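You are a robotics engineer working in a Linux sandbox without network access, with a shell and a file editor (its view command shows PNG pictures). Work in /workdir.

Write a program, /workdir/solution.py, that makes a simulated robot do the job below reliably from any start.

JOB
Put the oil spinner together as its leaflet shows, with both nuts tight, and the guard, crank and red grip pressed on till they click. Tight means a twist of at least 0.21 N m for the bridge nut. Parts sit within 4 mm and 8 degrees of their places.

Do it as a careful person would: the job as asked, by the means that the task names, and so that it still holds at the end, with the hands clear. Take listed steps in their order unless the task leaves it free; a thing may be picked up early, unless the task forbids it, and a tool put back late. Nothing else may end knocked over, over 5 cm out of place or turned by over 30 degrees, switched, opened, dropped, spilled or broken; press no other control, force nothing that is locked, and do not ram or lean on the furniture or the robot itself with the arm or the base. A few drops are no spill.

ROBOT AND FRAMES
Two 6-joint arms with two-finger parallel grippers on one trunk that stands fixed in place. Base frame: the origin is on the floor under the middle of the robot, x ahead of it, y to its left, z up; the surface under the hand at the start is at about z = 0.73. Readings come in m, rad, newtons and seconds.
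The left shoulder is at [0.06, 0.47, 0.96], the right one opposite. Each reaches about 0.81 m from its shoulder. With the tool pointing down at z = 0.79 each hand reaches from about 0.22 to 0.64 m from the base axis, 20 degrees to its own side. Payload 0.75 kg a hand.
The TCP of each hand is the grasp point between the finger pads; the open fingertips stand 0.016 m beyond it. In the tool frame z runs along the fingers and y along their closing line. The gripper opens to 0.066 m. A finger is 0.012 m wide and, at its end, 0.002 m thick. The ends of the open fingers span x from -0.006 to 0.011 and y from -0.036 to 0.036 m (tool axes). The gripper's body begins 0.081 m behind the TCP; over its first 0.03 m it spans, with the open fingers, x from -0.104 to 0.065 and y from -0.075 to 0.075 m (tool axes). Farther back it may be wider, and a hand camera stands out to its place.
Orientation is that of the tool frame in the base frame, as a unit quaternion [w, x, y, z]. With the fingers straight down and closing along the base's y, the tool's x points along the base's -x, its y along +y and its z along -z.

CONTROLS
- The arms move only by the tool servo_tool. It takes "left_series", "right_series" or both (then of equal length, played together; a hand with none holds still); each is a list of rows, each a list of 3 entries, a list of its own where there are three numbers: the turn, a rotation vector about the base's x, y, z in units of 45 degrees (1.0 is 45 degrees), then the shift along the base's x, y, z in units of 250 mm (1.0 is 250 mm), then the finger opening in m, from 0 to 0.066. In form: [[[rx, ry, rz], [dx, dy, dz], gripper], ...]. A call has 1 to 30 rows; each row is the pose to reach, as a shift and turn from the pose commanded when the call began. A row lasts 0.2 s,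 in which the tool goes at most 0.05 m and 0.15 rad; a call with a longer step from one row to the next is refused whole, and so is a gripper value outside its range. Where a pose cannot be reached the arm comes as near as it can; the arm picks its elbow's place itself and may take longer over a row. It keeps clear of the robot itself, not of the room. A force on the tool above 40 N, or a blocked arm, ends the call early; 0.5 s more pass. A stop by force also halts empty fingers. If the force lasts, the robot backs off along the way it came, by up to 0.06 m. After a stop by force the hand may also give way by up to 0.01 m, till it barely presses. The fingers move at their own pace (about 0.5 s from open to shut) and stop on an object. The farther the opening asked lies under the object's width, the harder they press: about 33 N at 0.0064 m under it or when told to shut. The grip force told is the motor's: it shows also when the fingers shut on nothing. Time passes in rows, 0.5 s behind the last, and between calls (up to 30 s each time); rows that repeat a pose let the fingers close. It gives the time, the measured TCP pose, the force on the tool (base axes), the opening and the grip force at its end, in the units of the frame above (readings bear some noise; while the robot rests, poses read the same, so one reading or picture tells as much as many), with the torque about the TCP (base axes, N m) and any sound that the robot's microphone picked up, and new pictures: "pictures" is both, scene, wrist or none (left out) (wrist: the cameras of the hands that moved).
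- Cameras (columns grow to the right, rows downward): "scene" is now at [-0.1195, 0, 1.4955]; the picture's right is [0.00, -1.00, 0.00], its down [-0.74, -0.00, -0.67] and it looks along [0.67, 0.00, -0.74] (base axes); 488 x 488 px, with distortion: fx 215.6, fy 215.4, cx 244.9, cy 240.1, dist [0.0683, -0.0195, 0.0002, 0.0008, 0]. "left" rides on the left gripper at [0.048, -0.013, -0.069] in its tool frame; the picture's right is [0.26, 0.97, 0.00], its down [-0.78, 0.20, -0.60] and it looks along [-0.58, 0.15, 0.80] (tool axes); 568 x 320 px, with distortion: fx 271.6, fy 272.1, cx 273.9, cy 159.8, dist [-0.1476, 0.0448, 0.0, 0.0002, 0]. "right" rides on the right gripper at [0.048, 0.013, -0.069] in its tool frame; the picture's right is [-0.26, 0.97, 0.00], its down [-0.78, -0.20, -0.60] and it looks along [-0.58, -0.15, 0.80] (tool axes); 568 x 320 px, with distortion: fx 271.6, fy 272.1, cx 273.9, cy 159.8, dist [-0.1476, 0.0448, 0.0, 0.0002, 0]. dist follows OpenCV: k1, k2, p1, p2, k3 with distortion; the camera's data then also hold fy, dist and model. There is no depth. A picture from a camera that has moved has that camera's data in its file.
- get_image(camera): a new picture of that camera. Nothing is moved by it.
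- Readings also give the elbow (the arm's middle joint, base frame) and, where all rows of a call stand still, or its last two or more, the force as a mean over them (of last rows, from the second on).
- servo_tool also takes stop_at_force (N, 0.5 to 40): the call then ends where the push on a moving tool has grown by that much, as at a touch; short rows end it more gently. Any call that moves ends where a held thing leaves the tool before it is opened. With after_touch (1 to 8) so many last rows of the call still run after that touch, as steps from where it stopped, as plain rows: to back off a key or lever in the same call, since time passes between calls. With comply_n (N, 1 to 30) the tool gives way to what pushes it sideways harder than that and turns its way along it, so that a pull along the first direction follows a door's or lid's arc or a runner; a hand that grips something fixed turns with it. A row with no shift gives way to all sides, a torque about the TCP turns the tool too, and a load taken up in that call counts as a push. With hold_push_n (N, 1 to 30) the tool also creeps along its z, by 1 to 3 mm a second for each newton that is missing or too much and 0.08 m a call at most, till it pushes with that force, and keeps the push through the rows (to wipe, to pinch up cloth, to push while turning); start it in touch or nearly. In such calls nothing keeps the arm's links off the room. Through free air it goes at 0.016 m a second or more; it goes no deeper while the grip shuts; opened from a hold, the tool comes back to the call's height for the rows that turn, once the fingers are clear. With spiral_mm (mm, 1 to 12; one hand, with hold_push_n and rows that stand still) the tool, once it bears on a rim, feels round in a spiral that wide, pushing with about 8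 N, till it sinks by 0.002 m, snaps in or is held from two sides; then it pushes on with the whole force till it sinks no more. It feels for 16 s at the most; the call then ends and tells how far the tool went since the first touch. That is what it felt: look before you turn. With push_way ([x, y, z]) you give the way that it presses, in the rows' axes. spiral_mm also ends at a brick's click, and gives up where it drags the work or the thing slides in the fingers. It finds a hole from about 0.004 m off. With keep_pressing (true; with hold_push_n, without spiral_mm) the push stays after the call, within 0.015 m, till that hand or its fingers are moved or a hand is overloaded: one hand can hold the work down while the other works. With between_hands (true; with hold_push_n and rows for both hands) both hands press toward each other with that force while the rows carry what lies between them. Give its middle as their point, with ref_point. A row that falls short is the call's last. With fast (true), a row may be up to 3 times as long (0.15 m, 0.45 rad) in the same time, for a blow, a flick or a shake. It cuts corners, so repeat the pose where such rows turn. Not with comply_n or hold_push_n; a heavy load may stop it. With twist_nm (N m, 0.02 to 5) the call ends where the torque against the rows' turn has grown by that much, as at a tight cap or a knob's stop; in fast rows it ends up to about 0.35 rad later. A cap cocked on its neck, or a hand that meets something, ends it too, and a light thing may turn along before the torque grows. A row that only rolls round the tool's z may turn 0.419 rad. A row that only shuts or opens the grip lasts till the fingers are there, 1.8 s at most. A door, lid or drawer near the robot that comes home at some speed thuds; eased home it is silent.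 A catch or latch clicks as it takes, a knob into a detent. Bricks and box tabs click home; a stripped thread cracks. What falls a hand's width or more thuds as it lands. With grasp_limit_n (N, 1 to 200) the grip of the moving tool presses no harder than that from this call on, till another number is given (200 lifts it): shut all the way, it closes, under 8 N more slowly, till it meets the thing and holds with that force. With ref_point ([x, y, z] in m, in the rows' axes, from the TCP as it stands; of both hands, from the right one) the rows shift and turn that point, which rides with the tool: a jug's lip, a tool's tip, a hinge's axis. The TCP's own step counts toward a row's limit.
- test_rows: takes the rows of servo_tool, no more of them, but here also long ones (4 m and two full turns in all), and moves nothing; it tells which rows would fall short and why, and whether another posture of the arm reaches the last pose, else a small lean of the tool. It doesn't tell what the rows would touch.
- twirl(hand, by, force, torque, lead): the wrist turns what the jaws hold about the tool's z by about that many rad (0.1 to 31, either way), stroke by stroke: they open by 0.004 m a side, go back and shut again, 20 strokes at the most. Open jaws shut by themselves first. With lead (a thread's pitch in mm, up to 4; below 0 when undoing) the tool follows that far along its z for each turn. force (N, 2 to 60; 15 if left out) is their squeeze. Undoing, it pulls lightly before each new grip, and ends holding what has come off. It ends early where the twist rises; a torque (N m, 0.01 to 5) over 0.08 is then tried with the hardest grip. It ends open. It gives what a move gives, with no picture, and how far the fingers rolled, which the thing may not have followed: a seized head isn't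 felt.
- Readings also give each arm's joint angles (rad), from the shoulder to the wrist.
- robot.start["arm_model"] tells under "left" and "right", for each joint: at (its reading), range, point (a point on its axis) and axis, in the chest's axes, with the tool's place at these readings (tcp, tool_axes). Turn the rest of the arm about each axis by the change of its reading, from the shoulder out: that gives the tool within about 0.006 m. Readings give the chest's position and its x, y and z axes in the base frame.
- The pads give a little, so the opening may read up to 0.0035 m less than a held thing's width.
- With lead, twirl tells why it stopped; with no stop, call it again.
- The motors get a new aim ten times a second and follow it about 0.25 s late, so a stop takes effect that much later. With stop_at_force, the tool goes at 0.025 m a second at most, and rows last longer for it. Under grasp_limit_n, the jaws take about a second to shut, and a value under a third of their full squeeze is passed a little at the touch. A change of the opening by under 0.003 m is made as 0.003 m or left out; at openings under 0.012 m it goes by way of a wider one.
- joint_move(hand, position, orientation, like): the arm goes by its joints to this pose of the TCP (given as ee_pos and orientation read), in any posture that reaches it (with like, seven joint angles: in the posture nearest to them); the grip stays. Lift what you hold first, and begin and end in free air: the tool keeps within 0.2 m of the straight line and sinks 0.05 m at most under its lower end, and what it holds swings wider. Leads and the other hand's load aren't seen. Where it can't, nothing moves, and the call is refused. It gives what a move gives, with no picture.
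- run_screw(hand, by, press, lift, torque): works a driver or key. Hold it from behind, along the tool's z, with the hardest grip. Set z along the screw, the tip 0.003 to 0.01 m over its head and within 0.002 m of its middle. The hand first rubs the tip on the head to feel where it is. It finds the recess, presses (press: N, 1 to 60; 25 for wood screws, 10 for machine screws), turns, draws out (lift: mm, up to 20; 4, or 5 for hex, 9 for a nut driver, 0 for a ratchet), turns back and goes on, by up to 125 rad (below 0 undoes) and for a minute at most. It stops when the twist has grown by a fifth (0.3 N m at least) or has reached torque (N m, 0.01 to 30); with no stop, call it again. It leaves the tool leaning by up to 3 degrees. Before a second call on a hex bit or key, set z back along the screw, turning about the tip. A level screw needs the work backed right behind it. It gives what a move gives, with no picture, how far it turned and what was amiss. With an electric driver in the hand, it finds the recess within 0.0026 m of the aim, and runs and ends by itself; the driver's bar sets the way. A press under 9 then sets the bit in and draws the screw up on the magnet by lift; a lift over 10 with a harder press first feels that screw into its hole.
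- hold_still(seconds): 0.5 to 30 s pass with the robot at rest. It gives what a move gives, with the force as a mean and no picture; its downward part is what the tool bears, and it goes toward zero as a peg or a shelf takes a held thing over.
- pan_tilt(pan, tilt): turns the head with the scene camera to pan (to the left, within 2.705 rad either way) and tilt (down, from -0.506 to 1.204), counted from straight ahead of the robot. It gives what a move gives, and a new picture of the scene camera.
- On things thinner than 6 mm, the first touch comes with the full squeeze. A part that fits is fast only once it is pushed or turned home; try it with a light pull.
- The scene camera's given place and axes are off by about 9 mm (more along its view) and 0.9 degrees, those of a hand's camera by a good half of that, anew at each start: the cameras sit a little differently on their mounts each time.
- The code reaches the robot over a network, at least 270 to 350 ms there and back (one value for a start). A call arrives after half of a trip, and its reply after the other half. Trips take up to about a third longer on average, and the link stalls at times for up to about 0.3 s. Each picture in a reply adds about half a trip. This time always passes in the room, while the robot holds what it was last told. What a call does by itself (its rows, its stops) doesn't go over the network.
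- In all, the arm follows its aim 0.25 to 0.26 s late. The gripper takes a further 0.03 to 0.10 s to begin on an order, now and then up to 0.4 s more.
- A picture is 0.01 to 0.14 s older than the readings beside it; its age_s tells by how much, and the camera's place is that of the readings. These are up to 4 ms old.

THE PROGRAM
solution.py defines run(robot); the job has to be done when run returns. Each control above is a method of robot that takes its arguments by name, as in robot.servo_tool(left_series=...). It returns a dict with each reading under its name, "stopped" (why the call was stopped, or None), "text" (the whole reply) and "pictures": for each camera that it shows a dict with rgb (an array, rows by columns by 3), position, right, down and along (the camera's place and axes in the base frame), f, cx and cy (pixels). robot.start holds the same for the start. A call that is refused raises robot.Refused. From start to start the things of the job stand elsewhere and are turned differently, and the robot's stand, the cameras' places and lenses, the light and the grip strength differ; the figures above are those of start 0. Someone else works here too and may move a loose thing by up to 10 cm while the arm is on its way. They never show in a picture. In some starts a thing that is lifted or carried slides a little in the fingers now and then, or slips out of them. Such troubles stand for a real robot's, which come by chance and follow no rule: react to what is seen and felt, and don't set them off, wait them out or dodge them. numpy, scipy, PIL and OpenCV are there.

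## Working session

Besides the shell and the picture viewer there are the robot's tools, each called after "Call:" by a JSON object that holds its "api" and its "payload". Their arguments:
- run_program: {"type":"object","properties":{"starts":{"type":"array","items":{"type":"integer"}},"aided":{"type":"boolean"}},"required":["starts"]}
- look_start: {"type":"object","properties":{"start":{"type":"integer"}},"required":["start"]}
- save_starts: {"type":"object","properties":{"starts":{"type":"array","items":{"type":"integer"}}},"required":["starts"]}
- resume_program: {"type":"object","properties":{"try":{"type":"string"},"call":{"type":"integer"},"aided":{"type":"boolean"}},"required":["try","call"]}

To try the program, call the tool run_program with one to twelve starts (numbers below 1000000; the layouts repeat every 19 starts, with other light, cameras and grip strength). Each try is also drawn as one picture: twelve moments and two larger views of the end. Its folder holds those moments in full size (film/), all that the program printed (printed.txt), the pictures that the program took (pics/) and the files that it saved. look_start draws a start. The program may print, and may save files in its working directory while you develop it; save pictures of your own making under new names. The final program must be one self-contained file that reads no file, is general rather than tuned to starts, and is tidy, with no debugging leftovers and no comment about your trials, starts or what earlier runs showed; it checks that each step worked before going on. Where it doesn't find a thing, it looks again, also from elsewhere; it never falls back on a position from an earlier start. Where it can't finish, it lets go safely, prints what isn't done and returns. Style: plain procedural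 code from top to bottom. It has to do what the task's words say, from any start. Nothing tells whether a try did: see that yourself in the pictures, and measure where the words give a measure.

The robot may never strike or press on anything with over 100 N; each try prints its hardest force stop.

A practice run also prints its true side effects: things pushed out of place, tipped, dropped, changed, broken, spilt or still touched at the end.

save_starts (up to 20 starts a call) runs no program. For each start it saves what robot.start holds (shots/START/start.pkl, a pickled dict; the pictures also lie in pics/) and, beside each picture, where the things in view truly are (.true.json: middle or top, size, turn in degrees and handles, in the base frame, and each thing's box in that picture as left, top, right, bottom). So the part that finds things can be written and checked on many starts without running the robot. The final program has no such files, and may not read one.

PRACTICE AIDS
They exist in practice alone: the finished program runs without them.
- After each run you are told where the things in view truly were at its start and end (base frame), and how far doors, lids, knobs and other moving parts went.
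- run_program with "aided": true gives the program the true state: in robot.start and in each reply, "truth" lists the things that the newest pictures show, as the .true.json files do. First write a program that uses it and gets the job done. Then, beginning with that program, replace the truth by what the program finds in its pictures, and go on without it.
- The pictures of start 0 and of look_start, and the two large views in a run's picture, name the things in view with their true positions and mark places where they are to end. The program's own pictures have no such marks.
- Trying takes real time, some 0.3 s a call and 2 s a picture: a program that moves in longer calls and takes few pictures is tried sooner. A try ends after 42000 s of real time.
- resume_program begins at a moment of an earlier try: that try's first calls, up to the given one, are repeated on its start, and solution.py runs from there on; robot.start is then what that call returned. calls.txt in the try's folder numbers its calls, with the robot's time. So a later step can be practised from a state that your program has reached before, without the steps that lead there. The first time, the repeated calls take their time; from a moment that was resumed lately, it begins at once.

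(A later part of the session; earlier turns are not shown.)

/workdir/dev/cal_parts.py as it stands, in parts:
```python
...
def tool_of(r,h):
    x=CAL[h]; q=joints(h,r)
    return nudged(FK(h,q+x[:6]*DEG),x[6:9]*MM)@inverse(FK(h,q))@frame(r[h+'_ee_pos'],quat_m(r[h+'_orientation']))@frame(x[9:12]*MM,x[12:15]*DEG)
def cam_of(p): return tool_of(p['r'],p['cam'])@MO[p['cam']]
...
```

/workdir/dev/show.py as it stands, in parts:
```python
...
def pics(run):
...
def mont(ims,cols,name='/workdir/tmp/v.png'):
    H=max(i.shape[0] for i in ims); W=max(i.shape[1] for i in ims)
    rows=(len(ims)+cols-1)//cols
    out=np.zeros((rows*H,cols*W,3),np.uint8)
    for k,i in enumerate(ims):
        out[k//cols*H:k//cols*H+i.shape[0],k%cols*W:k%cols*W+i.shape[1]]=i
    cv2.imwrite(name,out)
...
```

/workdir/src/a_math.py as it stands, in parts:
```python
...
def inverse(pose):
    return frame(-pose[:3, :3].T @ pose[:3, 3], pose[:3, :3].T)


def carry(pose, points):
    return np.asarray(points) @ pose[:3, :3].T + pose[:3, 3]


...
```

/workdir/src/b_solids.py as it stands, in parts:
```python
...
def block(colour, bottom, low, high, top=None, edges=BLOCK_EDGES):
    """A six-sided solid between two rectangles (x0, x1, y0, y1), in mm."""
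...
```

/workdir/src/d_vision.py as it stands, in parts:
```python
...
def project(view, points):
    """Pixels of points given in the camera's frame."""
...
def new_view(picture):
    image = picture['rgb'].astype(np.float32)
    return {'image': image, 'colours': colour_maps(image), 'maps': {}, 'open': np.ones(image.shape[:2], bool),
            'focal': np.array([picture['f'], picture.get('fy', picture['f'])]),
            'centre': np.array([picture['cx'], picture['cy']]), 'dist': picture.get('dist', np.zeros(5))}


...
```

```bash
cd /workdir && cat dev/dv.py dev/cal_parts.py dev/show.py dev/exp5.py
```

```text
import sys,pickle,glob,time,json
sys.path.insert(0,'/workdir/dev')
from show import pics,mont,prep
COLOURS=('grey','green','orange','yellow','red','black','white')
for f in ('a_math','b_solids','d_vision'): exec(open(f'/workdir/src/{f}.py').read())
np.set_printoptions(precision=3,suppress=True,linewidth=200)
def cam_pose(p):
    U,_,Vt=np.linalg.svd(np.stack([p['right'],p['down'],p['along']],1)); return frame(p['position'],U@Vt)
def overlay(view,items,poses,s=2,label='',crop=None,flip=True,gap=3):
    im=view['image'][...,::-1]; im=(255*(im/255.)**0.75).astype(np.uint8)
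    im=cv2.resize(im,None,fx=s,fy=s,interpolation=cv2.INTER_CUBIC)
    cols=[(255,0,255),(255,255,0),(0,255,0),(0,0,255),(255,0,0),(0,255,255)]
    for k,(it,e) in enumerate(zip(items,visible_edges(items,poses,gap))):
        if it[0] is not view: continue
        for p in e['pixel']:
            q=(p+0.5)*s-0.5
            cv2.circle(im,(int(q[0]*16),int(q[1]*16)),12,cols[k%6],-1,cv2.LINE_AA,4)
    if crop is not None:
        c,r=crop; H,W=view['open'].shape
        x0=int(np.clip(c[0]-r,0,max(0,W-2*r))); y0=int(np.clip(c[1]-r,0,max(0,H-2*r)))
        im=im[int(y0*s):int((y0+2*r)*s),int(x0*s):int((x0+2*r)*s)]
    if flip: im=im[::-1,::-1]
    im=im.copy(); cv2.putText(im,label,(3,12),0,0.45,(0,255,255),1)
    return im
def mount0(h):
    s=1 if h=='left' else -1
    t=np.array([0.05*np.cos(15*DEG),-s*0.05*np.sin(15*DEG),-0.0695])*[0.99,0.98,1]
    al=unit(np.array([-0.578,s*0.153,0.8015])); ri=unit(np.cross(al,[0,0,1.])); ri*=np.sign(ri[1])
    return frame(t,np.stack([ri,np.cross(al,ri),al],1))
def finger_model(g,op):
    o=op/2/MM+g['y0']
    return [block('black',(g['xc'],g['xd'],o+g['yb'],o+g['t1']),-25,g['zt'],(g['xa'],g['xb'],o,o+g['t0'])),
            block('black',(g['xc'],g['xd'],-o-g['t1'],-o-g['yb']),-25,g['zt'],(g['xa'],g['xb'],-o-g['t0'],-o))]
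from scipy.spatial import cKDTree
def finger_model(g,op):
    o=op/2/MM+g['y0']
    return [block('black',(g['xc'],g['xd'],o+g['yb'],o+g['t1']),-22,g['zt'],(g['xa'],g['xb'],o,o+g['t0']),BLOCK_EDGES[4:]),
            block('black',(g['xc'],g['xd'],-o-g['t1'],-o-g['yb']),-22,g['zt'],(g['xa'],g['xb'],-o-g['t0'],-o),BLOCK_EDGES[4:])]
def calibrate(g,free,obs,X,reaches=(4,3,2.5,2,1.5,1.2,1.2,1.2),gs=3.0,quiet=False):
    """obs: dict(view, model=fn(g), pose=fn(x), key, occ=[(model,posefn)]) ; X[key] = x"""
    keys=list(X); off={}; n=len(free)
    for k in keys: off[k]=n; n+=len(X[k])
    g0=dict(g)
    for reach in reaches:
        H=np.eye(n); b=np.zeros(n)
        for i,f in enumerate(free): H[i,i]=1/gs**2; b[i]=-(g[f]-g0[f])/gs**2
        for k in keys: b[off[k]:off[k]+len(X[k])]=-X[k]
        sc=[]
        for o in obs:
            v=o['view']; x=X[o['key']]; occ=o.get('occ',[])
            items=[(v,o['model'](g),1)]+[(v,m,0) for m,_ in occ]
            e=with_slopes(items,lambda x:[o['pose'](x)]+[pf(x) for _,pf in occ],x,3)[0]
            if len(e['pixel'])<5: sc.append(0); continue
            pose=o['pose'](x); eye=inverse(pose)[:3,3]; gap=3*max(np.linalg.norm(eye),0.07)/v['focal'][0]
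            J=np.zeros((len(e['pixel']),len(free)))
            for i,f in enumerate(free):
                g2=dict(g); g2[f]+=1e-4
                pts=outline(o['model'](g2),eye,gap)[:,:3]
                d,ix=cKDTree(pts).query(e['points'])
                J[:,i]=np.where(d<1e-6,np.sum((project(v,carry(pose,pts[ix]))-e['pixel'])*e['normal'],1)/1e-4,0)
            offs,clear=nearest_edges(v,e,reach)
            rows=np.hstack([J,np.einsum('ij,ijk->ik',e['normal'],e['slope'])])
            w=e['weight']*clear/(1+(offs/(0.7*reach))**2)**2
            idx=np.r_[np.arange(len(free)),off[o['key']]+np.arange(len(x))]
            H[np.ix_(idx,idx)]+=rows.T@(rows*w[:,None]); b[idx]+=rows.T@(w*offs)
            sc.append(e['weight']@(clear*np.exp(-.5*offs**2))/e['weight'].sum())
        d=np.linalg.solve(H,b)
        for i,f in enumerate(free): g[f]+=d[i]
        for k in keys: X[k]=X[k]+d[off[k]:off[k]+len(X[k])]
    sd=np.sqrt(np.diag(np.linalg.inv(H)))
    if not quiet: print(', '.join(f"{f}={g[f]:.2f}({sd[i]:.2f})" for i,f in enumerate(free))); print(np.round(sc,2))
    return sc
GF=dict(xa=-1.5,xb=8.5,xc=-14.5,xd=16,t0=1.8,t1=17.9,zt=15.3,y0=0,yb=3.6)
def finger_mask(view,M,op):
    o=op/2/MM
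    secs=[(15.3,-1.5,8.5,0,1.8),(-22,-14.5,16,3.6,17.9),(-36,-20,20,4,21),(-46,-27,27,4,22),(-60,-27,27,4,22)]
    m=np.zeros(view['open'].shape,np.uint8)
    for s in (1,-1):
        q=np.array([[(x,s*(o+y),z) for x in (x0,x1) for y in (y0,y1)] for z,x0,x1,y0,y1 in secs])*MM
        for a,b in zip(q,q[1:]):
            for t in np.arange(4)/4:
                pts=np.vstack([a+(b-a)*t,a+(b-a)*(t+.25)])
                cv2.fillConvexPoly(m,cv2.convexHull(project(view,carry(inverse(M),pts)).astype(np.int32)),1)
    view['open']=cv2.dilate(m,np.ones((7,7),np.uint8))==0
def mount_of(ps,h):
    M=mount0(h); pose=lambda x:nudged(M,x[:3]*0.004,x[3:]*0.005)
    items=[(new_view(p['p']),finger_model(GF,p['r'][h+'_opening']),1) for p in ps]
    x,C,m=fit(items,lambda x:[inverse(pose(x))]*len(ps),6,(10,6,3,1.5))
    return pose(x)
def base_model(g):
    m=[block('green',(g['x0'],g['x1'],-g['y1'],g['y1']),g['z0'],g['z1']),
       tube('green',0,g['pr'],g['pl'],g['ph'],bevel=g['pb']),
       tube('grey',0,g['sr'],g['ph'],g['sh'],bevel=g['sb']),
       tube('black',g['ri'],g['ro'],g['pl'],g['rh'],g['rx'])]
    for s in (1,-1):
        m+=[tube('grey',0,g['tr'],g['pl'],g['th'],0,s*g['ty']),tube('grey',0,g['ur'],g['th'],g['uh'],0,s*g['ty'],bevel=1.5),
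            tube('grey',0,g['nr'],g['pl'],g['nh'],g['nx'],s*g['ny'],bevel=1.2)]
    return m
exec(open('dev/lib0.py').read())
exec(open('dev/dv.py').read())
CAL={'left':np.array([-1.49,-0.31,-0.26,5.22,-0.03,-1.29,-0.27,5.42,-1.09,-0.34,-0.12,1.03,0.2,-0.17,0.02]),'right':np.array([-0.12,0.06,-0.25,0.42,1.51,-1.73,3.85,-1.48,-1.43,-0.31,-0.03,0.91,-0.16,-0.01,-0.02])}
def FK(h,q):
    p,R=fk(h,q); return frame(p,R)
P4=pics(4); P6=pics(6)
MO={h:mount_of([p for p in P6 if p['cam']==h and p['tag']=='base'][:4],h) for h in HANDS}
def tool_of(r,h):
    x=CAL[h]; q=joints(h,r)
    return nudged(FK(h,q+x[:6]*DEG),x[6:9]*MM)@inverse(FK(h,q))@frame(r[h+'_ee_pos'],quat_m(r[h+'_orientation']))@frame(x[9:12]*MM,x[12:15]*DEG)
def cam_of(p): return tool_of(p['r'],p['cam'])@MO[p['cam']]
def at(x,y,yaw=0): return frame((x,y,0.738),(0,0,yaw*DEG))
D={
'drip cup':(at(.434,.447),dict(r0=16.5,r1=17.5,ri=14.5,f=3),lambda g:[lathe('yellow',[(0,0),(g['r0'],0),(g['r1'],27),(g['ri'],27),(g['ri'],g['f']),(0,g['f'])])]),
'thrust bush':(at(.32,.446),dict(r=13,ri=5.4,b=.6),lambda g:[lathe('white',[(g['ri'],0),(g['r']-g['b'],0),(g['r'],g['b']),(g['r'],14-g['b']),(g['r']-g['b'],14),(g['ri'],14)])]),
'top bearing':(at(.497,.422),dict(r=15,rs=10,ri=6.4,z=12),lambda g:[lathe('yellow',[(g['ri'],0),(g['rs']-1,0),(g['rs'],1),(g['rs'],g['z']),(g['r'],g['z']),(g['r'],20.8),(g['ri'],20.8)])]),
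'splash guard':(at(.438,.265),dict(ro=73,ri=68.3,h=14,wi=65,wo=67.5,z=8),lambda g:[lathe('orange',[(g['ri'],0),(g['ro'],0),(g['ro'],g['h']),(g['wi'],g['h']),(g['wi'],g['z']),(g['ri'],g['z'])]),tube('grey',g['wo']-2,g['wo'],g['h'],66,kind='clear')]),
'oil pan':(at(.273,.235,-90),dict(ro=68,ri=65,f=3,hr=10.5,hi=5.4,hh=14,sw=7.5,sh=10,s0=0,sl=94),lambda g:[lathe('grey',[(g['hi'],0),(g['ro'],0),(g['ro'],28),(g['ri'],28),(g['ri'],g['f']),(g['hr'],g['f']),(g['hr'],g['hh']),(g['hi'],g['hh'])]),block('grey',(-g['sl'],-67,-g['sw'],g['sw']),g['s0'],g['sh'])]),
'spinner lid':(at(.443,-.195),dict(ro=68,z0=6,z1=10,hr=17,hi=7,sr=63),lambda g:[lathe('orange',[(g['hi'],0),(g['sr'],0),(g['sr'],g['z0']),(g['ro'],g['z0']),(g['ro'],g['z1']),(g['hr'],g['z1']),(g['hr'],24),(g['hi'],24)])]),
'spin basket':(at(.239,-.172),dict(ro=54,ri=51,h=50,f=3,hr=11,hh=45,sr=6),lambda g:[lathe('grey',[(0,0),(g['ro']-.7,0),(g['ro'],g['h']),(g['ri'],g['h']),(g['ri'],g['f']),(g['hr'],g['f']),(g['hr'],g['hh']),(g['sr'],g['hh']),(g['sr'],116.5),(g['sr']-1.5,118),(0,118)])]),
'bridge bar':(at(.238,.02),dict(w=16.7,l=103.7,r0=10.5,r1=4.5,y=88),lambda g:[block('green',(-g['w'],g['w'],-g['l'],g['l']),0.3,11.7)]+[tube('green',r,r+3,0,12,0,y,kind='hole') for r,y in((g['r0'],0),(g['r1'],g['y']),(g['r1'],-g['y']))]),
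'bridge nut':(at(.248,-.305),dict(r=14.7,ri=4,rb=8.8,b=1.3),lambda g:[lathe('black',[(g['ri'],0),(g['r']-g['b'],0),(g['r'],g['b']),(g['r'],14.8-g['b']),(g['r']-g['b'],14.8),(g['ri'],14.8)]),tube('yellow',g['ri'],g['rb'],14.8,15)]),
'crank':(at(.317,-.289,147+90)@frame((-.023,0,0)),dict(r=14,h=20,w=10,l=60,z0=0.3,z1=12,px=48,pr=4),lambda g:[tube('black',0,g['r'],0,g['h'],bevel=1),block('black',(9,g['l'],-g['w'],g['w']),g['z0'],g['z1']),tube('grey',0,g['pr'],g['z1'],28,g['px'],bevel=1.2)]),
'crank grip':(frame((.517,-.344,.749),(0,0,(26+180)*DEG))@about_y(83*DEG)@frame((0,0,-.0165)),dict(r=9.5,z=17,R=12,z1=25,z2=30,rt=9),lambda g:[lathe('red',[(0,0),(g['r'],0),(g['r']+.01,g['z']),(g['R'],g['z1']),(g['R']-.2,g['z2']),(g['rt'],33),(0,33)])]),
}
if __name__=='__main__':
  ims=[]
  for name in (sys.argv[1:] or D):
    T,g,mod=D[name]; obs=[];X={}
    big=name in('splash guard','oil pan','spinner lid','spin basket','bridge bar','crank')
    for i,p in enumerate(P4[3:]+[p for p in P6 if p['tag']=='base']):
        C=cam_of(p); c=carry(inverse(C)@T,[0,0,.012]); v=new_view(p['p']); u=project(v,c)
        if p['tag']!=name and not (c[2]>0 and np.linalg.norm(c)<(.3 if big else .2) and 20<u[0]<548 and 10<u[1]<300): continue
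        finger_mask(v,MO[p['cam']],.066)
        if p['tag']!=name and not v['open'][int(u[1]),int(u[0])]: continue
        k=0.1 if name=='crank grip' else 0.004
        o=dict(view=v,model=mod,pose=lambda x,C=C,k=k:inverse(C)@nudged(T,x[:3]*0.001,x[3:]*k,carry(T,[0,0,.015])),key=i,u=u,own=p['tag']==name)
        X[i]=coarse_fit([(v,mod(g),1)],lambda x:[o['pose'](x)],np.zeros(6),(3,1.5)); obs.append(o)
    print(name); calibrate(g,list(g),obs,X,(5,4,3,2.5,2,1.5,1.2,1.2),gs=1)
    o=[o for o in obs if o['own']][-1]; r=112 if big and name!='crank' else 56 if name!='crank' else 90
    ims.append(overlay(o['view'],[(o['view'],mod(g),1)],[o['pose'](X[o['key']])],224/r,name,(o['u']+(0,25*(name in('spin basket','splash guard'))),r)))
  mont(ims,4)
import sys,cv2,numpy as np,pickle
# show.py run cols scale sel...   (sel: tags or indices of pictures)
def pics(run):
    import glob
    d=glob.glob(f'/workdir/runs/{int(run):03d}_*')[0]
    L=pickle.load(open(d+'/log.pkl','rb'))
    out=[]
    for l in L:
        for c,p in (l['r'].get('pictures') or {}).items():
            out.append(dict(tag=l['tag'],cam=c,p=p,r=l['r']))
    return out
def mont(ims,cols,name='/workdir/tmp/v.png'):
    H=max(i.shape[0] for i in ims); W=max(i.shape[1] for i in ims)
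    rows=(len(ims)+cols-1)//cols
    out=np.zeros((rows*H,cols*W,3),np.uint8)
    for k,i in enumerate(ims):
        out[k//cols*H:k//cols*H+i.shape[0],k%cols*W:k%cols*W+i.shape[1]]=i
    cv2.imwrite(name,out)
def prep(p,cam,s,label,gam=0.75):
    im=p[...,::-1]
    if cam!='scene': im=im[::-1,::-1]
    im=(255*(im/255.)**gam).astype(np.uint8)
    im=cv2.resize(im,None,fx=s,fy=s,interpolation=cv2.INTER_CUBIC if s>=1 else cv2.INTER_AREA)
    cv2.putText(im,label,(3,12),0,0.45,(0,255,255),1)
    return im
if __name__=='__main__':
    P=pics(sys.argv[1])
    if len(sys.argv)==2:
        print([(i,p['tag']) for i,p in enumerate(P)]); sys.exit()
    cols=int(sys.argv[2]); s=float(sys.argv[3]); sel=sys.argv[4:]
    ims=[prep(p['p']['rgb'],p['cam'],s,f"{i} {p['tag']}") for i,p in enumerate(P) if p['tag'] in sel or str(i) in sel]
    mont(ims,cols)
def st(h, note=''):
    p, R = pose(h); c = S['cmd'][h]
    r = S['r']; A = S['A']
    print(note, 'p', np.round(A @ (p - S['P']) * 1000, 1), 'err', np.round(A @ (p - c[0]) * 1000, 1), np.round(A @ vr(R @ c[1].T) * 1000), 'q', np.round((joints(h) - S['q0']) * 1000), 'F', np.round(A @ r[h + '_ft_force']))
def run(robot):
    init(robot)
    np.set_printoptions(suppress=True, linewidth=200)
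    h = 'left'
    S['cmd'][h] = (S['cmd'][h][0], DOWN)
    S['P'] = P = np.array([0.55, 0.1, 0.97])
    R = tool(az_to(h, P), 45)
    S['A'] = A = rz(np.radians(az_to(h, P))).T
    S['q0'] = q0 = ik(h, P, R)
    goto(h, P, R, 0, hold=5); st(h)
    for i in range(1, 9): move(h, P + A[1] * 0.0001 * i); st(h, 'tiny')
    for i in range(1, 9): move(h, P + A[1] * 0.001 * i, hold=3); st(h, 'lat ')
    P = P + A[1] * 0.008
    for i in range(1, 21): move(h, P - A[2] * 0.002 * i, hold=3); st(h, 'down')
    dump()
```

View /workdir/start0/pics/000_scene.png

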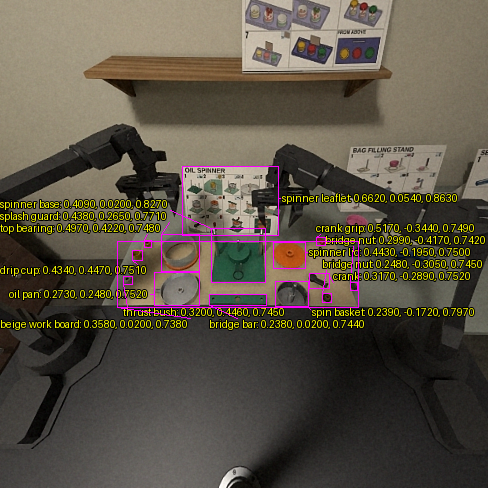

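```bash
cd /workdir && python dev/show.py 4 && python dev/show.py 3 && python dev/show.py 5 && cat shots/0/pics/000_scene.true.json | head -c 2500; ls shots/0 shots/0/pics
```

```text
[(0, ''), (1, ''), (2, ''), (3, 'drip cup'), (4, 'drip cup'), (5, 'thrust bush'), (6, 'thrust bush'), (7, 'top bearing'), (8, 'top bearing'), (9, 'splash guard'), (10, 'splash guard'), (11, 'splash guard'), (12, 'oil pan'), (13, 'oil pan'), (14, 'spout'), (15, 'bridge bar'), (16, 'bridge bar'), (17, 'base'), (18, 'base'), (19, 'base'), (20, 'spindle'), (21, 'leaflet'), (22, 'leaflet'), (23, 'leaflet'), (24, 'crank grip'), (25, 'crank grip'), (26, 'crank'), (27, 'crank'), (28, 'bridge nut2'), (29, 'bridge nut'), (30, 'bridge nut'), (31, 'crank grip'), (32, 'crank grip'), (33, 'spinner lid'), (34, 'spinner lid'), (35, 'spin basket'), (36, 'spin basket'), (37, 'leaflet'), (38, 'leaflet'), (39, 'leaflet')]
[(0, ''), (1, ''), (2, ''), (3, ''), (4, ''), (5, ''), (6, ''), (7, ''), (8, ''), (9, ''), (10, ''), (11, ''), (12, '')]
[(0, ''), (1, ''), (2, ''), (3, 'fing'), (4, 'fing'), (5, 'fing'), (6, 'fing'), (7, 'fing'), (8, 'fing'), (9, 'fing'), (10, 'fing'), (11, 'fing'), (12, 'fing'), (13, 'fing'), (14, 'fing'), (15, 'fing'), (16, 'fing'), (17, 'hand'), (18, 'hand'), (19, 'hand'), (20, 'hand'), (21, 'hand'), (22, 'hand'), (23, 'hand'), (24, 'hand'), (25, ''), (26, '')]
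{"time_s": 0.0, "things": [{"name": "drip cup", "centre": [0.434, 0.447, 0.751], "size": [0.035, 0.035, 0.027], "yaw": 114.0, "tilt": 0, "foot_top_z": [0.738, 0.765], "box": [132, 250, 142, 260]}, {"name": "oil pan", "centre": [0.273, 0.248, 0.752], "size": [0.136, 0.162, 0.028], "yaw": -180.0, "tilt": 0, "foot_top_z": [0.738, 0.766], "box": [154, 272, 199, 305]}, {"name": "thrust bush", "centre": [0.32, 0.446, 0.745], "size": [0.026, 0.026, 0.014], "yaw": 177.0, "tilt": 0, "foot_top_z": [0.738, 0.752], "box": [123, 276, 132, 284]}, {"name": "spin basket", "centre": [0.239, -0.172, 0.797], "size": [0.108, 0.108, 0.118], "yaw": -167.0, "tilt": 0, "foot_top_z": [0.738, 0.856], "box": [275, 281, 308, 306]}, {"name": "spinner lid", "centre": [0.443, -0.195, 0.75], "size": [0.136, 0.136, 0.024], "yaw": -90.0, "tilt": 0, "foot_top_z": [0.738, 0.762], "box": [273, 242, 305, 268]}, {"name": "bridge bar", "centre": [0.238, 0.02, 0.744], "size": [0.208, 0.034, 0.012], "yaw": -90.0, "tilt": 0, "foot_top_z": [0.738, 0.75], "box": [209, 294, 266, 305]}, {"name": "top bearing", "centre": [0.497, 0.422, 0.748], "size": [0.03, 0.03, 0.021], "yaw": -14.0, "tilt": 0, "foot_top_z": [0.738, 0.759], "box": [144, 240, 151, 247]}, {"name": "splash guard", "centre": [0.438, 0.265, 0.771], "size": [0.146, 0.146, 0.066], "yaw": 81.0, "tilt": 0, "foot_top_z": [0.738, 0.804], "box": [161, 234, 199, 271]}, {"name": "bridge nut", "centre": [0.248, -0.305, 0.745], "size": [0.03, 0.029, 0.015], "yaw": -90.0, "tilt": 0, "foot_top_z": [0.738, 0.753], "box": [322, 293, 331, 302]}, {"name": "bridge nut", "centre": [0.299, -0.417, 0.742], "size": [0.03, 0.029, 0.015], "yaw": -20.0, "tilt": 40, "foot_top_z": [0.724, 0.76], "box": [350, 282, 357, 290]}, {"name": "crank", "centre": [0.317, -0.289, 0.752], "size":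 [0.028, 0.074, 0.028], "yaw": 147.0, "tilt": 0, "foot_top_z": [0.738, 0.766], "box": [309, 273, 329, 288]}, {"name": "crank grip", "centre": [0.517, -0.344, 0.749], "size": [0.024, 0.024, 0.033], "yaw": 26.0, "tilt": 83, "foot_top_z": [0.735, 0.763], "box": [316, 237, 325, 245]}, {"name": "spinner base", "centre": [0.409, 0.02, 0.827], "size": [0.21, 0.199, 0.178], "yaw": -90.0, "tilt": 0, "foot_top_z": [0.738, 0.916], "box": [211, 228, 265, 282]}, {"name": "beige work board", "centre": [0.358, 0.02, 0.738], "size": [0.86, 0.33, 0.016], "yaw": -90.0, "tilt": 0, "foot_top_z": [0.73, 0.746], "box": [117, 241, 358, 307]}, {"name": "spinner leaflet", "centre": [0.662, 0.054, 0.863], "size":shots/0:
pics
start.pkl

shots/0/pics:
000_left.json
000_left.png
000_left.true.json
000_right.json
000_right.png
000_right.true.json
000_scene.json
000_scene.png
000_scene.true.json
```

```bash
cd /workdir && python dev/show.py 4 2 1.5 21 22 23 37 38 39 && cp tmp/v.png tmp/v1.png && python dev/show.py 5 2 1.3 hand && cp tmp/v.png tmp/v2.png && python dev/cal_parts.py > /dev/null && cp tmp/v.png tmp/v3.png
```

```text
(no output)
```

View /workdir/tmp/v1.png

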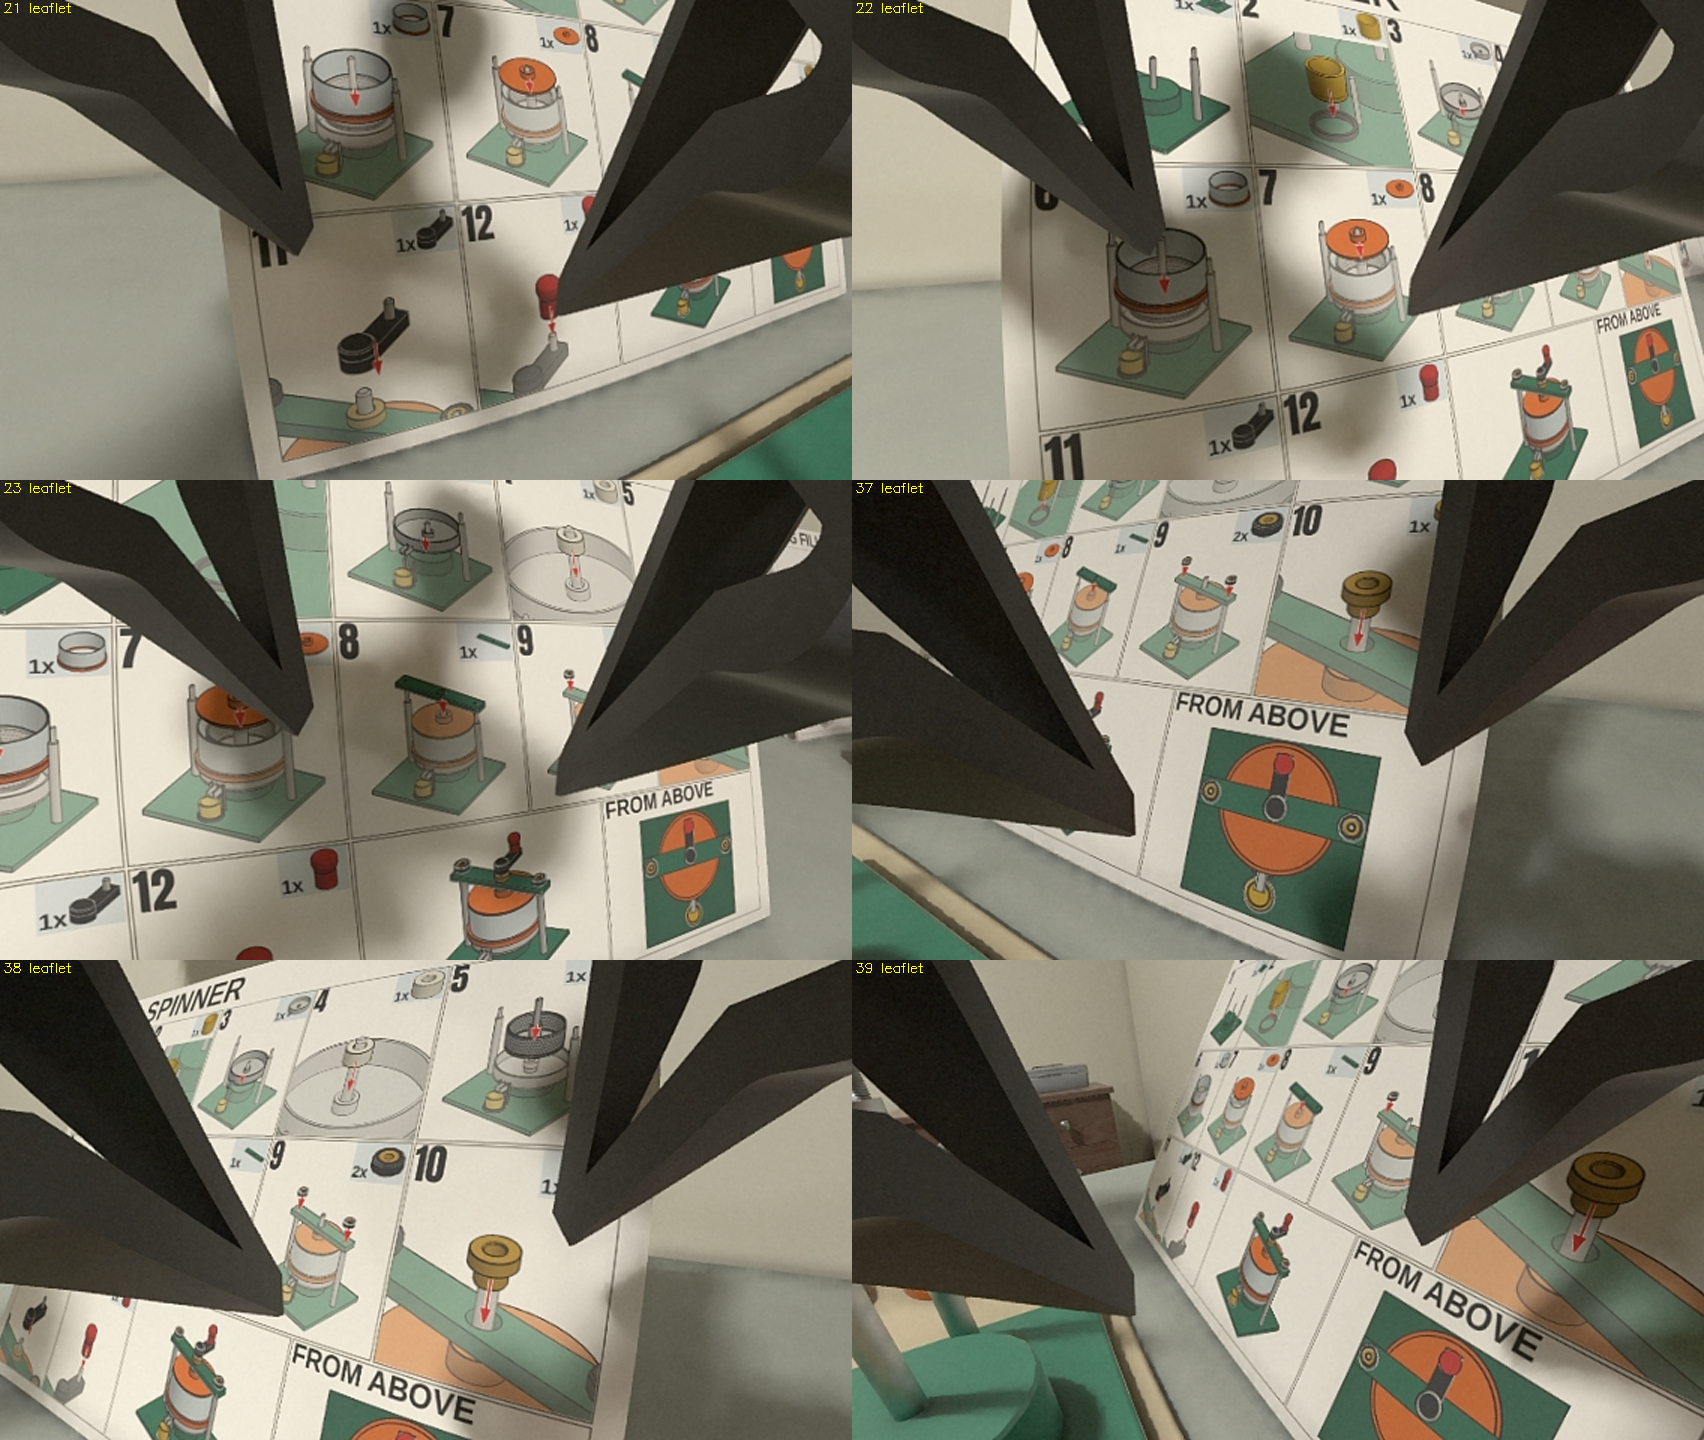

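View /workdir/tmp/v2.png

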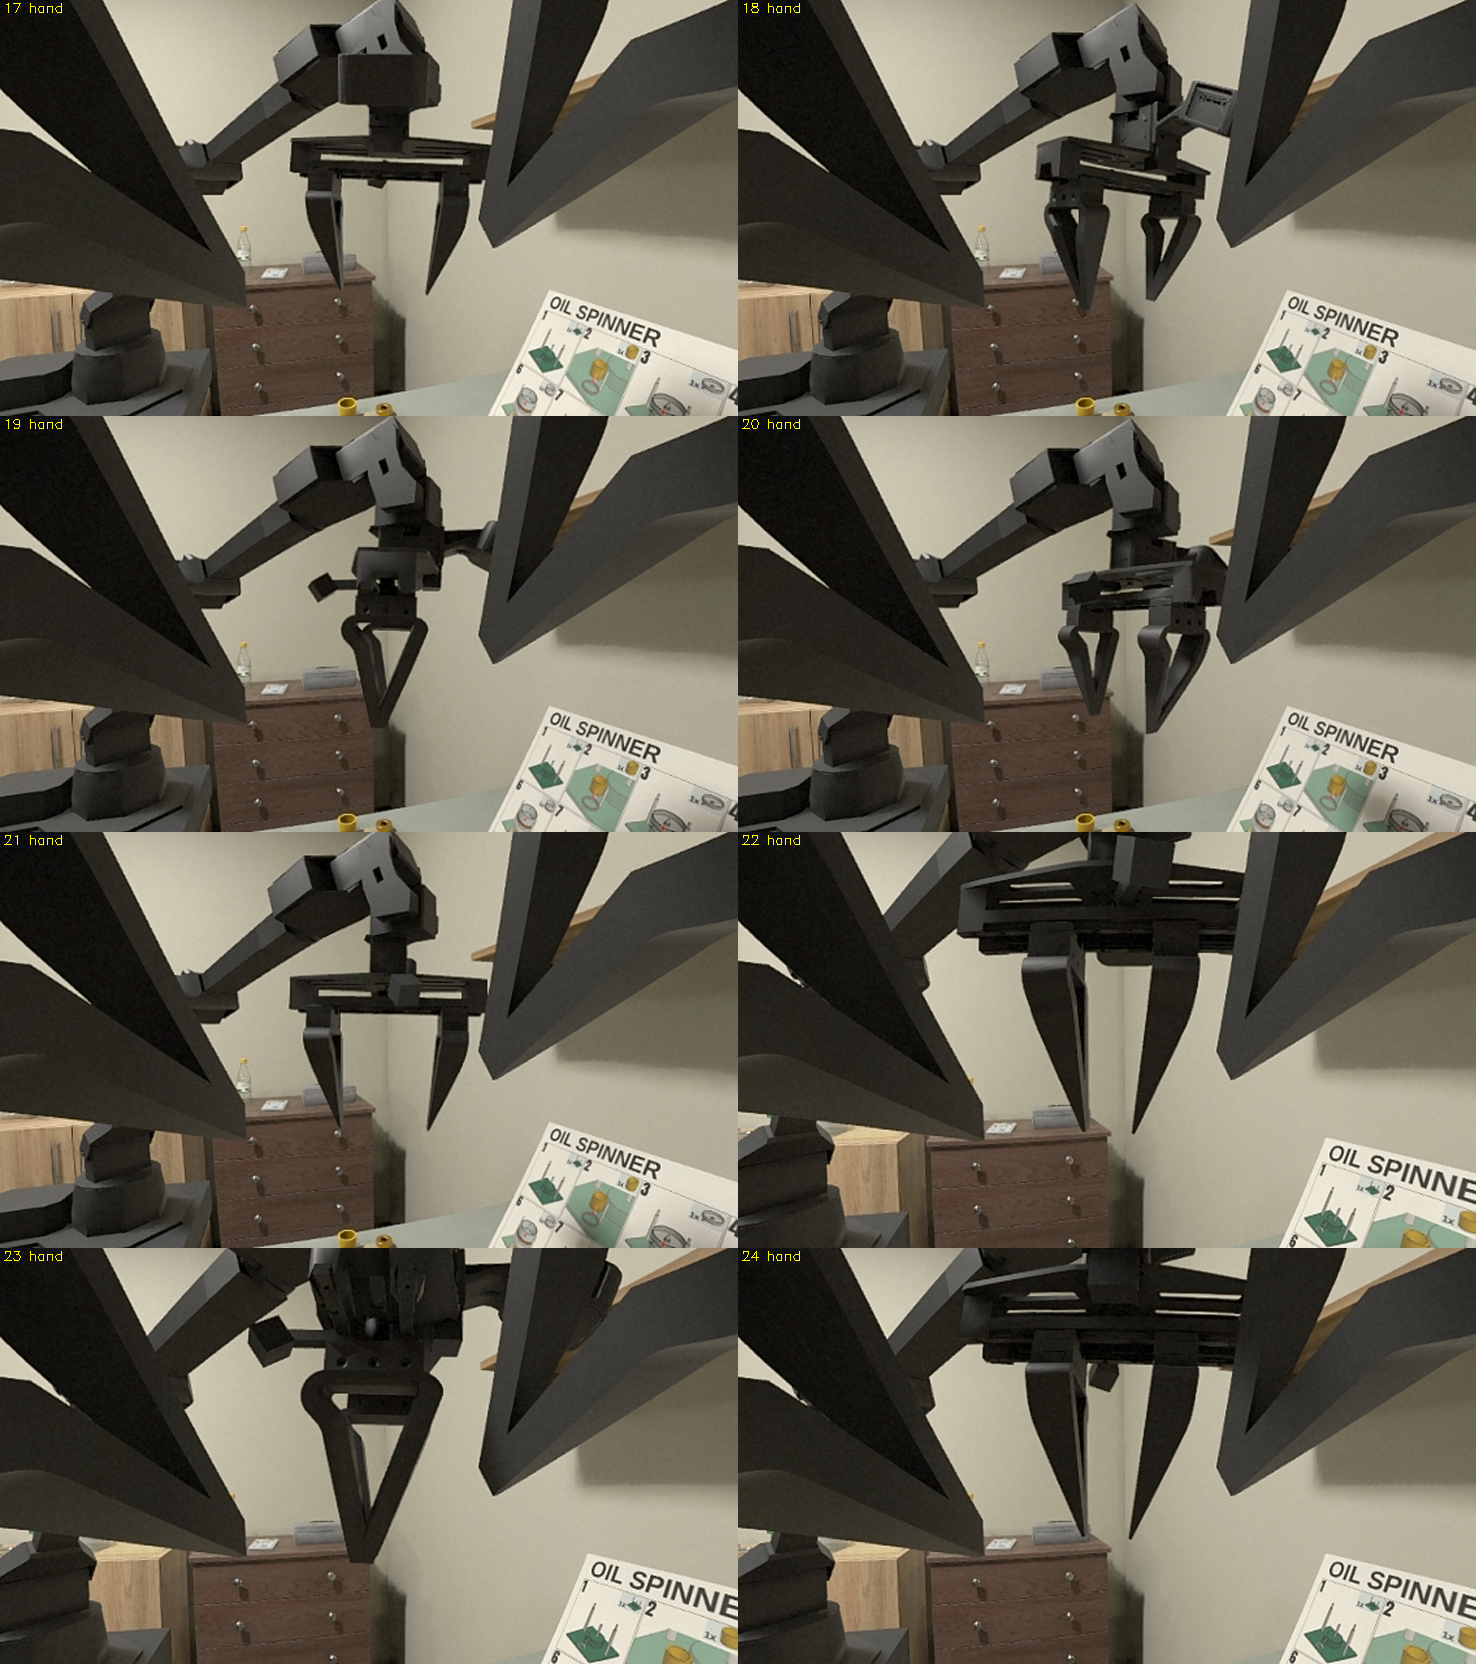

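View /workdir/tmp/v3.png

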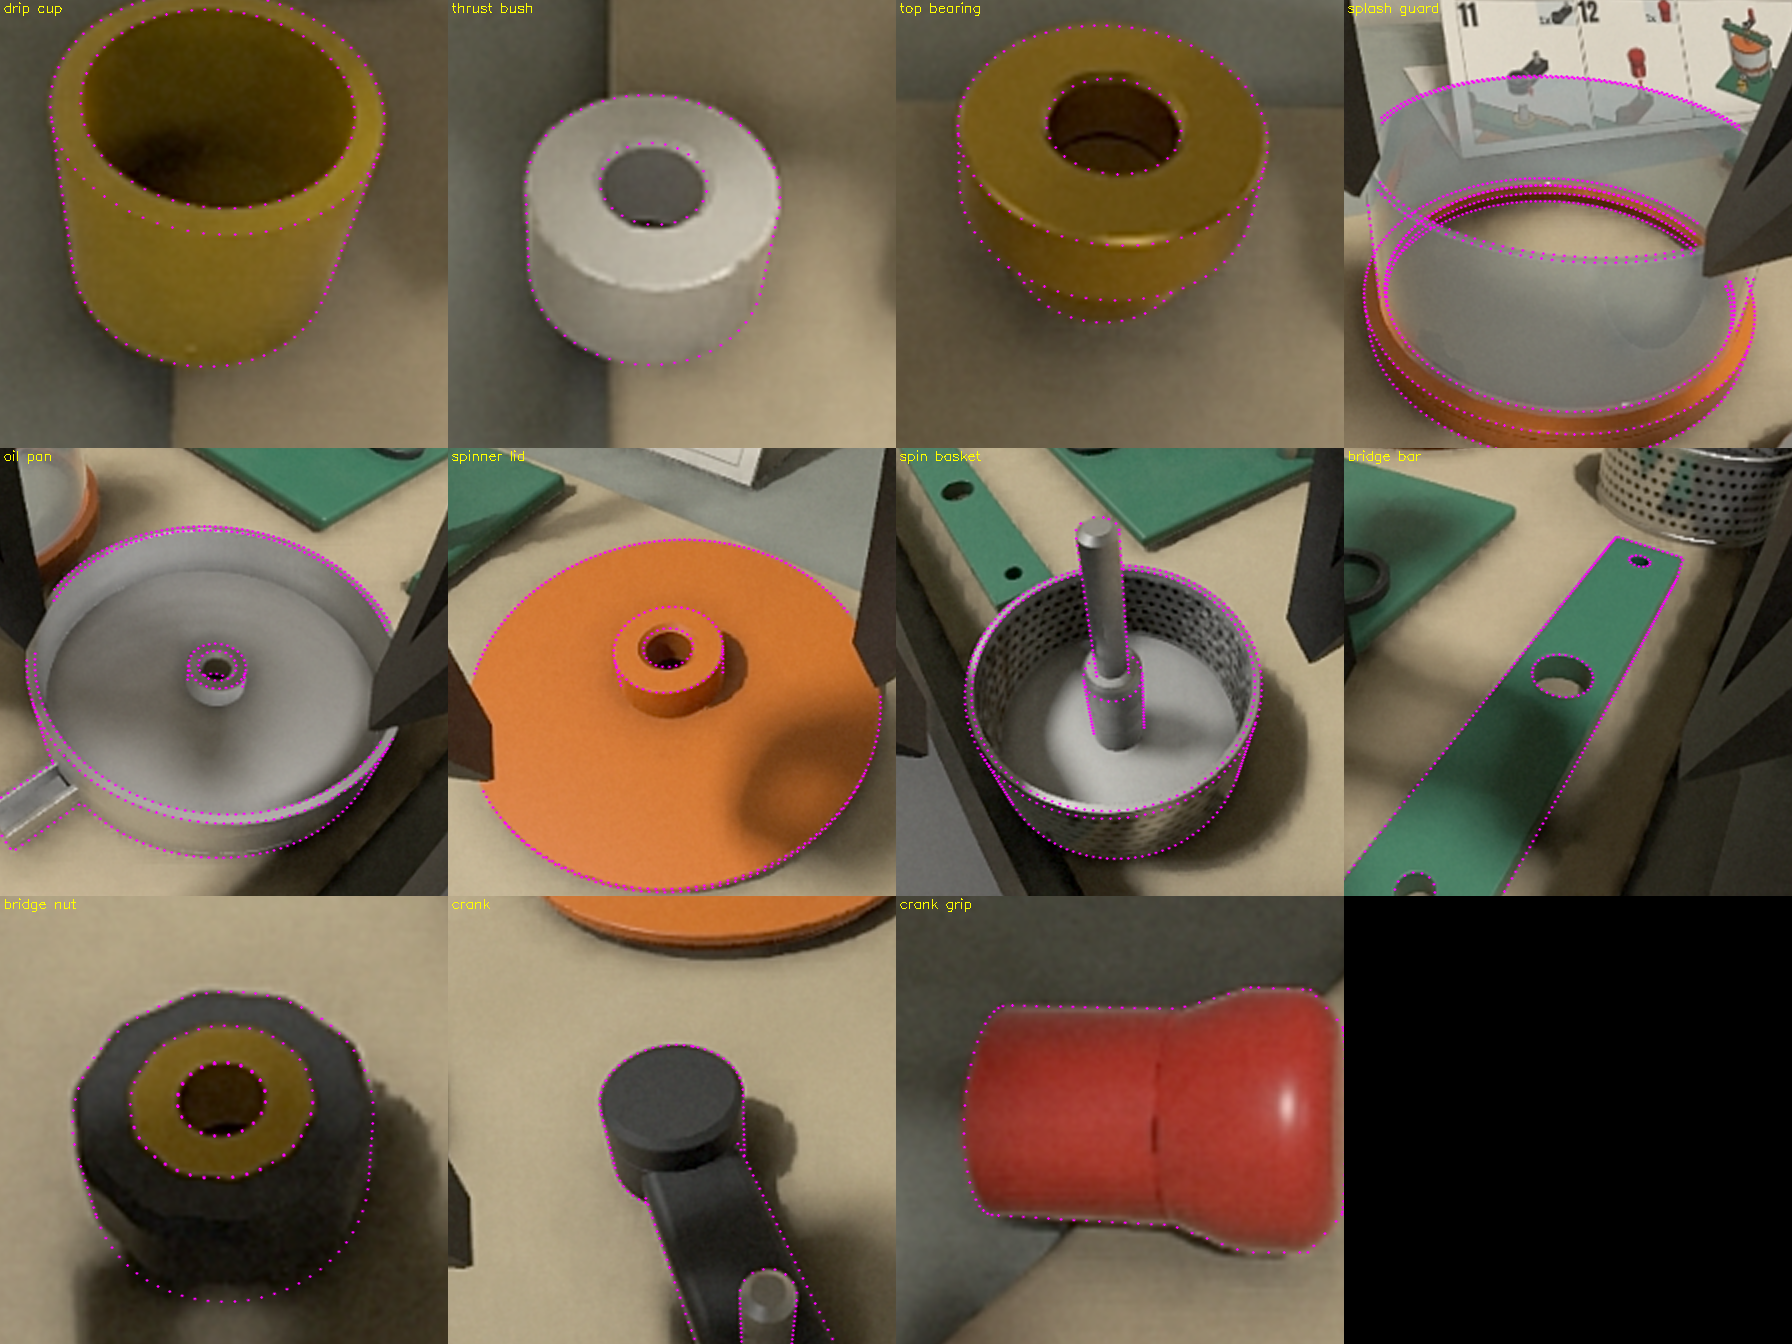

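```bash
cd /workdir && cat > dev/cal_hand.py <<'EOF'
exec(open('dev/cal_parts.py').read().split("if __name__")[0])
P5=pics(5)
BOX=[(-21,21,-76,76,-104,-70),(-24,24,-26,26,-165,-100),(-30,30,-32,32,-225,-150),(20,64,-22,2,-86,-62),(-106,-20,-27,27,-140,-93)]
ims=[]
for i in (17,19,21,23):
    p=P5[i]; v=new_view(p['p']); T=inverse(cam_of(p))@tool_of(p['r'],'left')
    im=cv2.resize((255*(v['image'][...,::-1]/255)**.6).astype(np.uint8),None,fx=3,fy=3,interpolation=cv2.INTER_CUBIC)
    for b in BOX:
        s=block('black',b[:4],b[4],b[5])
        for a,c,_,_ in BLOCK_EDGES:
            q=project(v,carry(T,np.linspace(s['points'][a],s['points'][c],6)))*3+1
            cv2.polylines(im,[q.astype(np.int32)],False,(0,255,255),1)
    ims.append(im[::-1,::-1][0:800,500:1300].copy())
mont(ims,2)
EOF
python dev/cal_hand.py; cp tmp/v.png tmp/v1.png
python - <<'EOF'
import cv2,numpy as np,pickle,sys
sys.path.insert(0,'/workdir/dev')
from show import mont
ims=[]
for s in range(19):
    p=pickle.load(open(f'/workdir/shots/{s}/start.pkl','rb'))['pictures']['scene']['rgb'][170:330,70:430,::-1]
    im=cv2.resize(p,None,fx=1.2,fy=1.2); cv2.putText(im,str(s),(3,14),0,.5,(0,255,255)); ims.append(im)
mont(ims,4)
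EOF
```

```text
Traceback (most recent call last):
  File "/workdir/dev/cal_hand.py", line 6, in <module>
    p=P5[i]; v=new_view(p['p']); T=inverse(cam_of(p))@tool_of(p['r'],'left')
                                           ~~~~~~^^^
  File "<string>", line 11, in cam_of
  File "<string>", line 9, in tool_of
  File "<string>", line 83, in joints
KeyError: 'right_joint angles'
```

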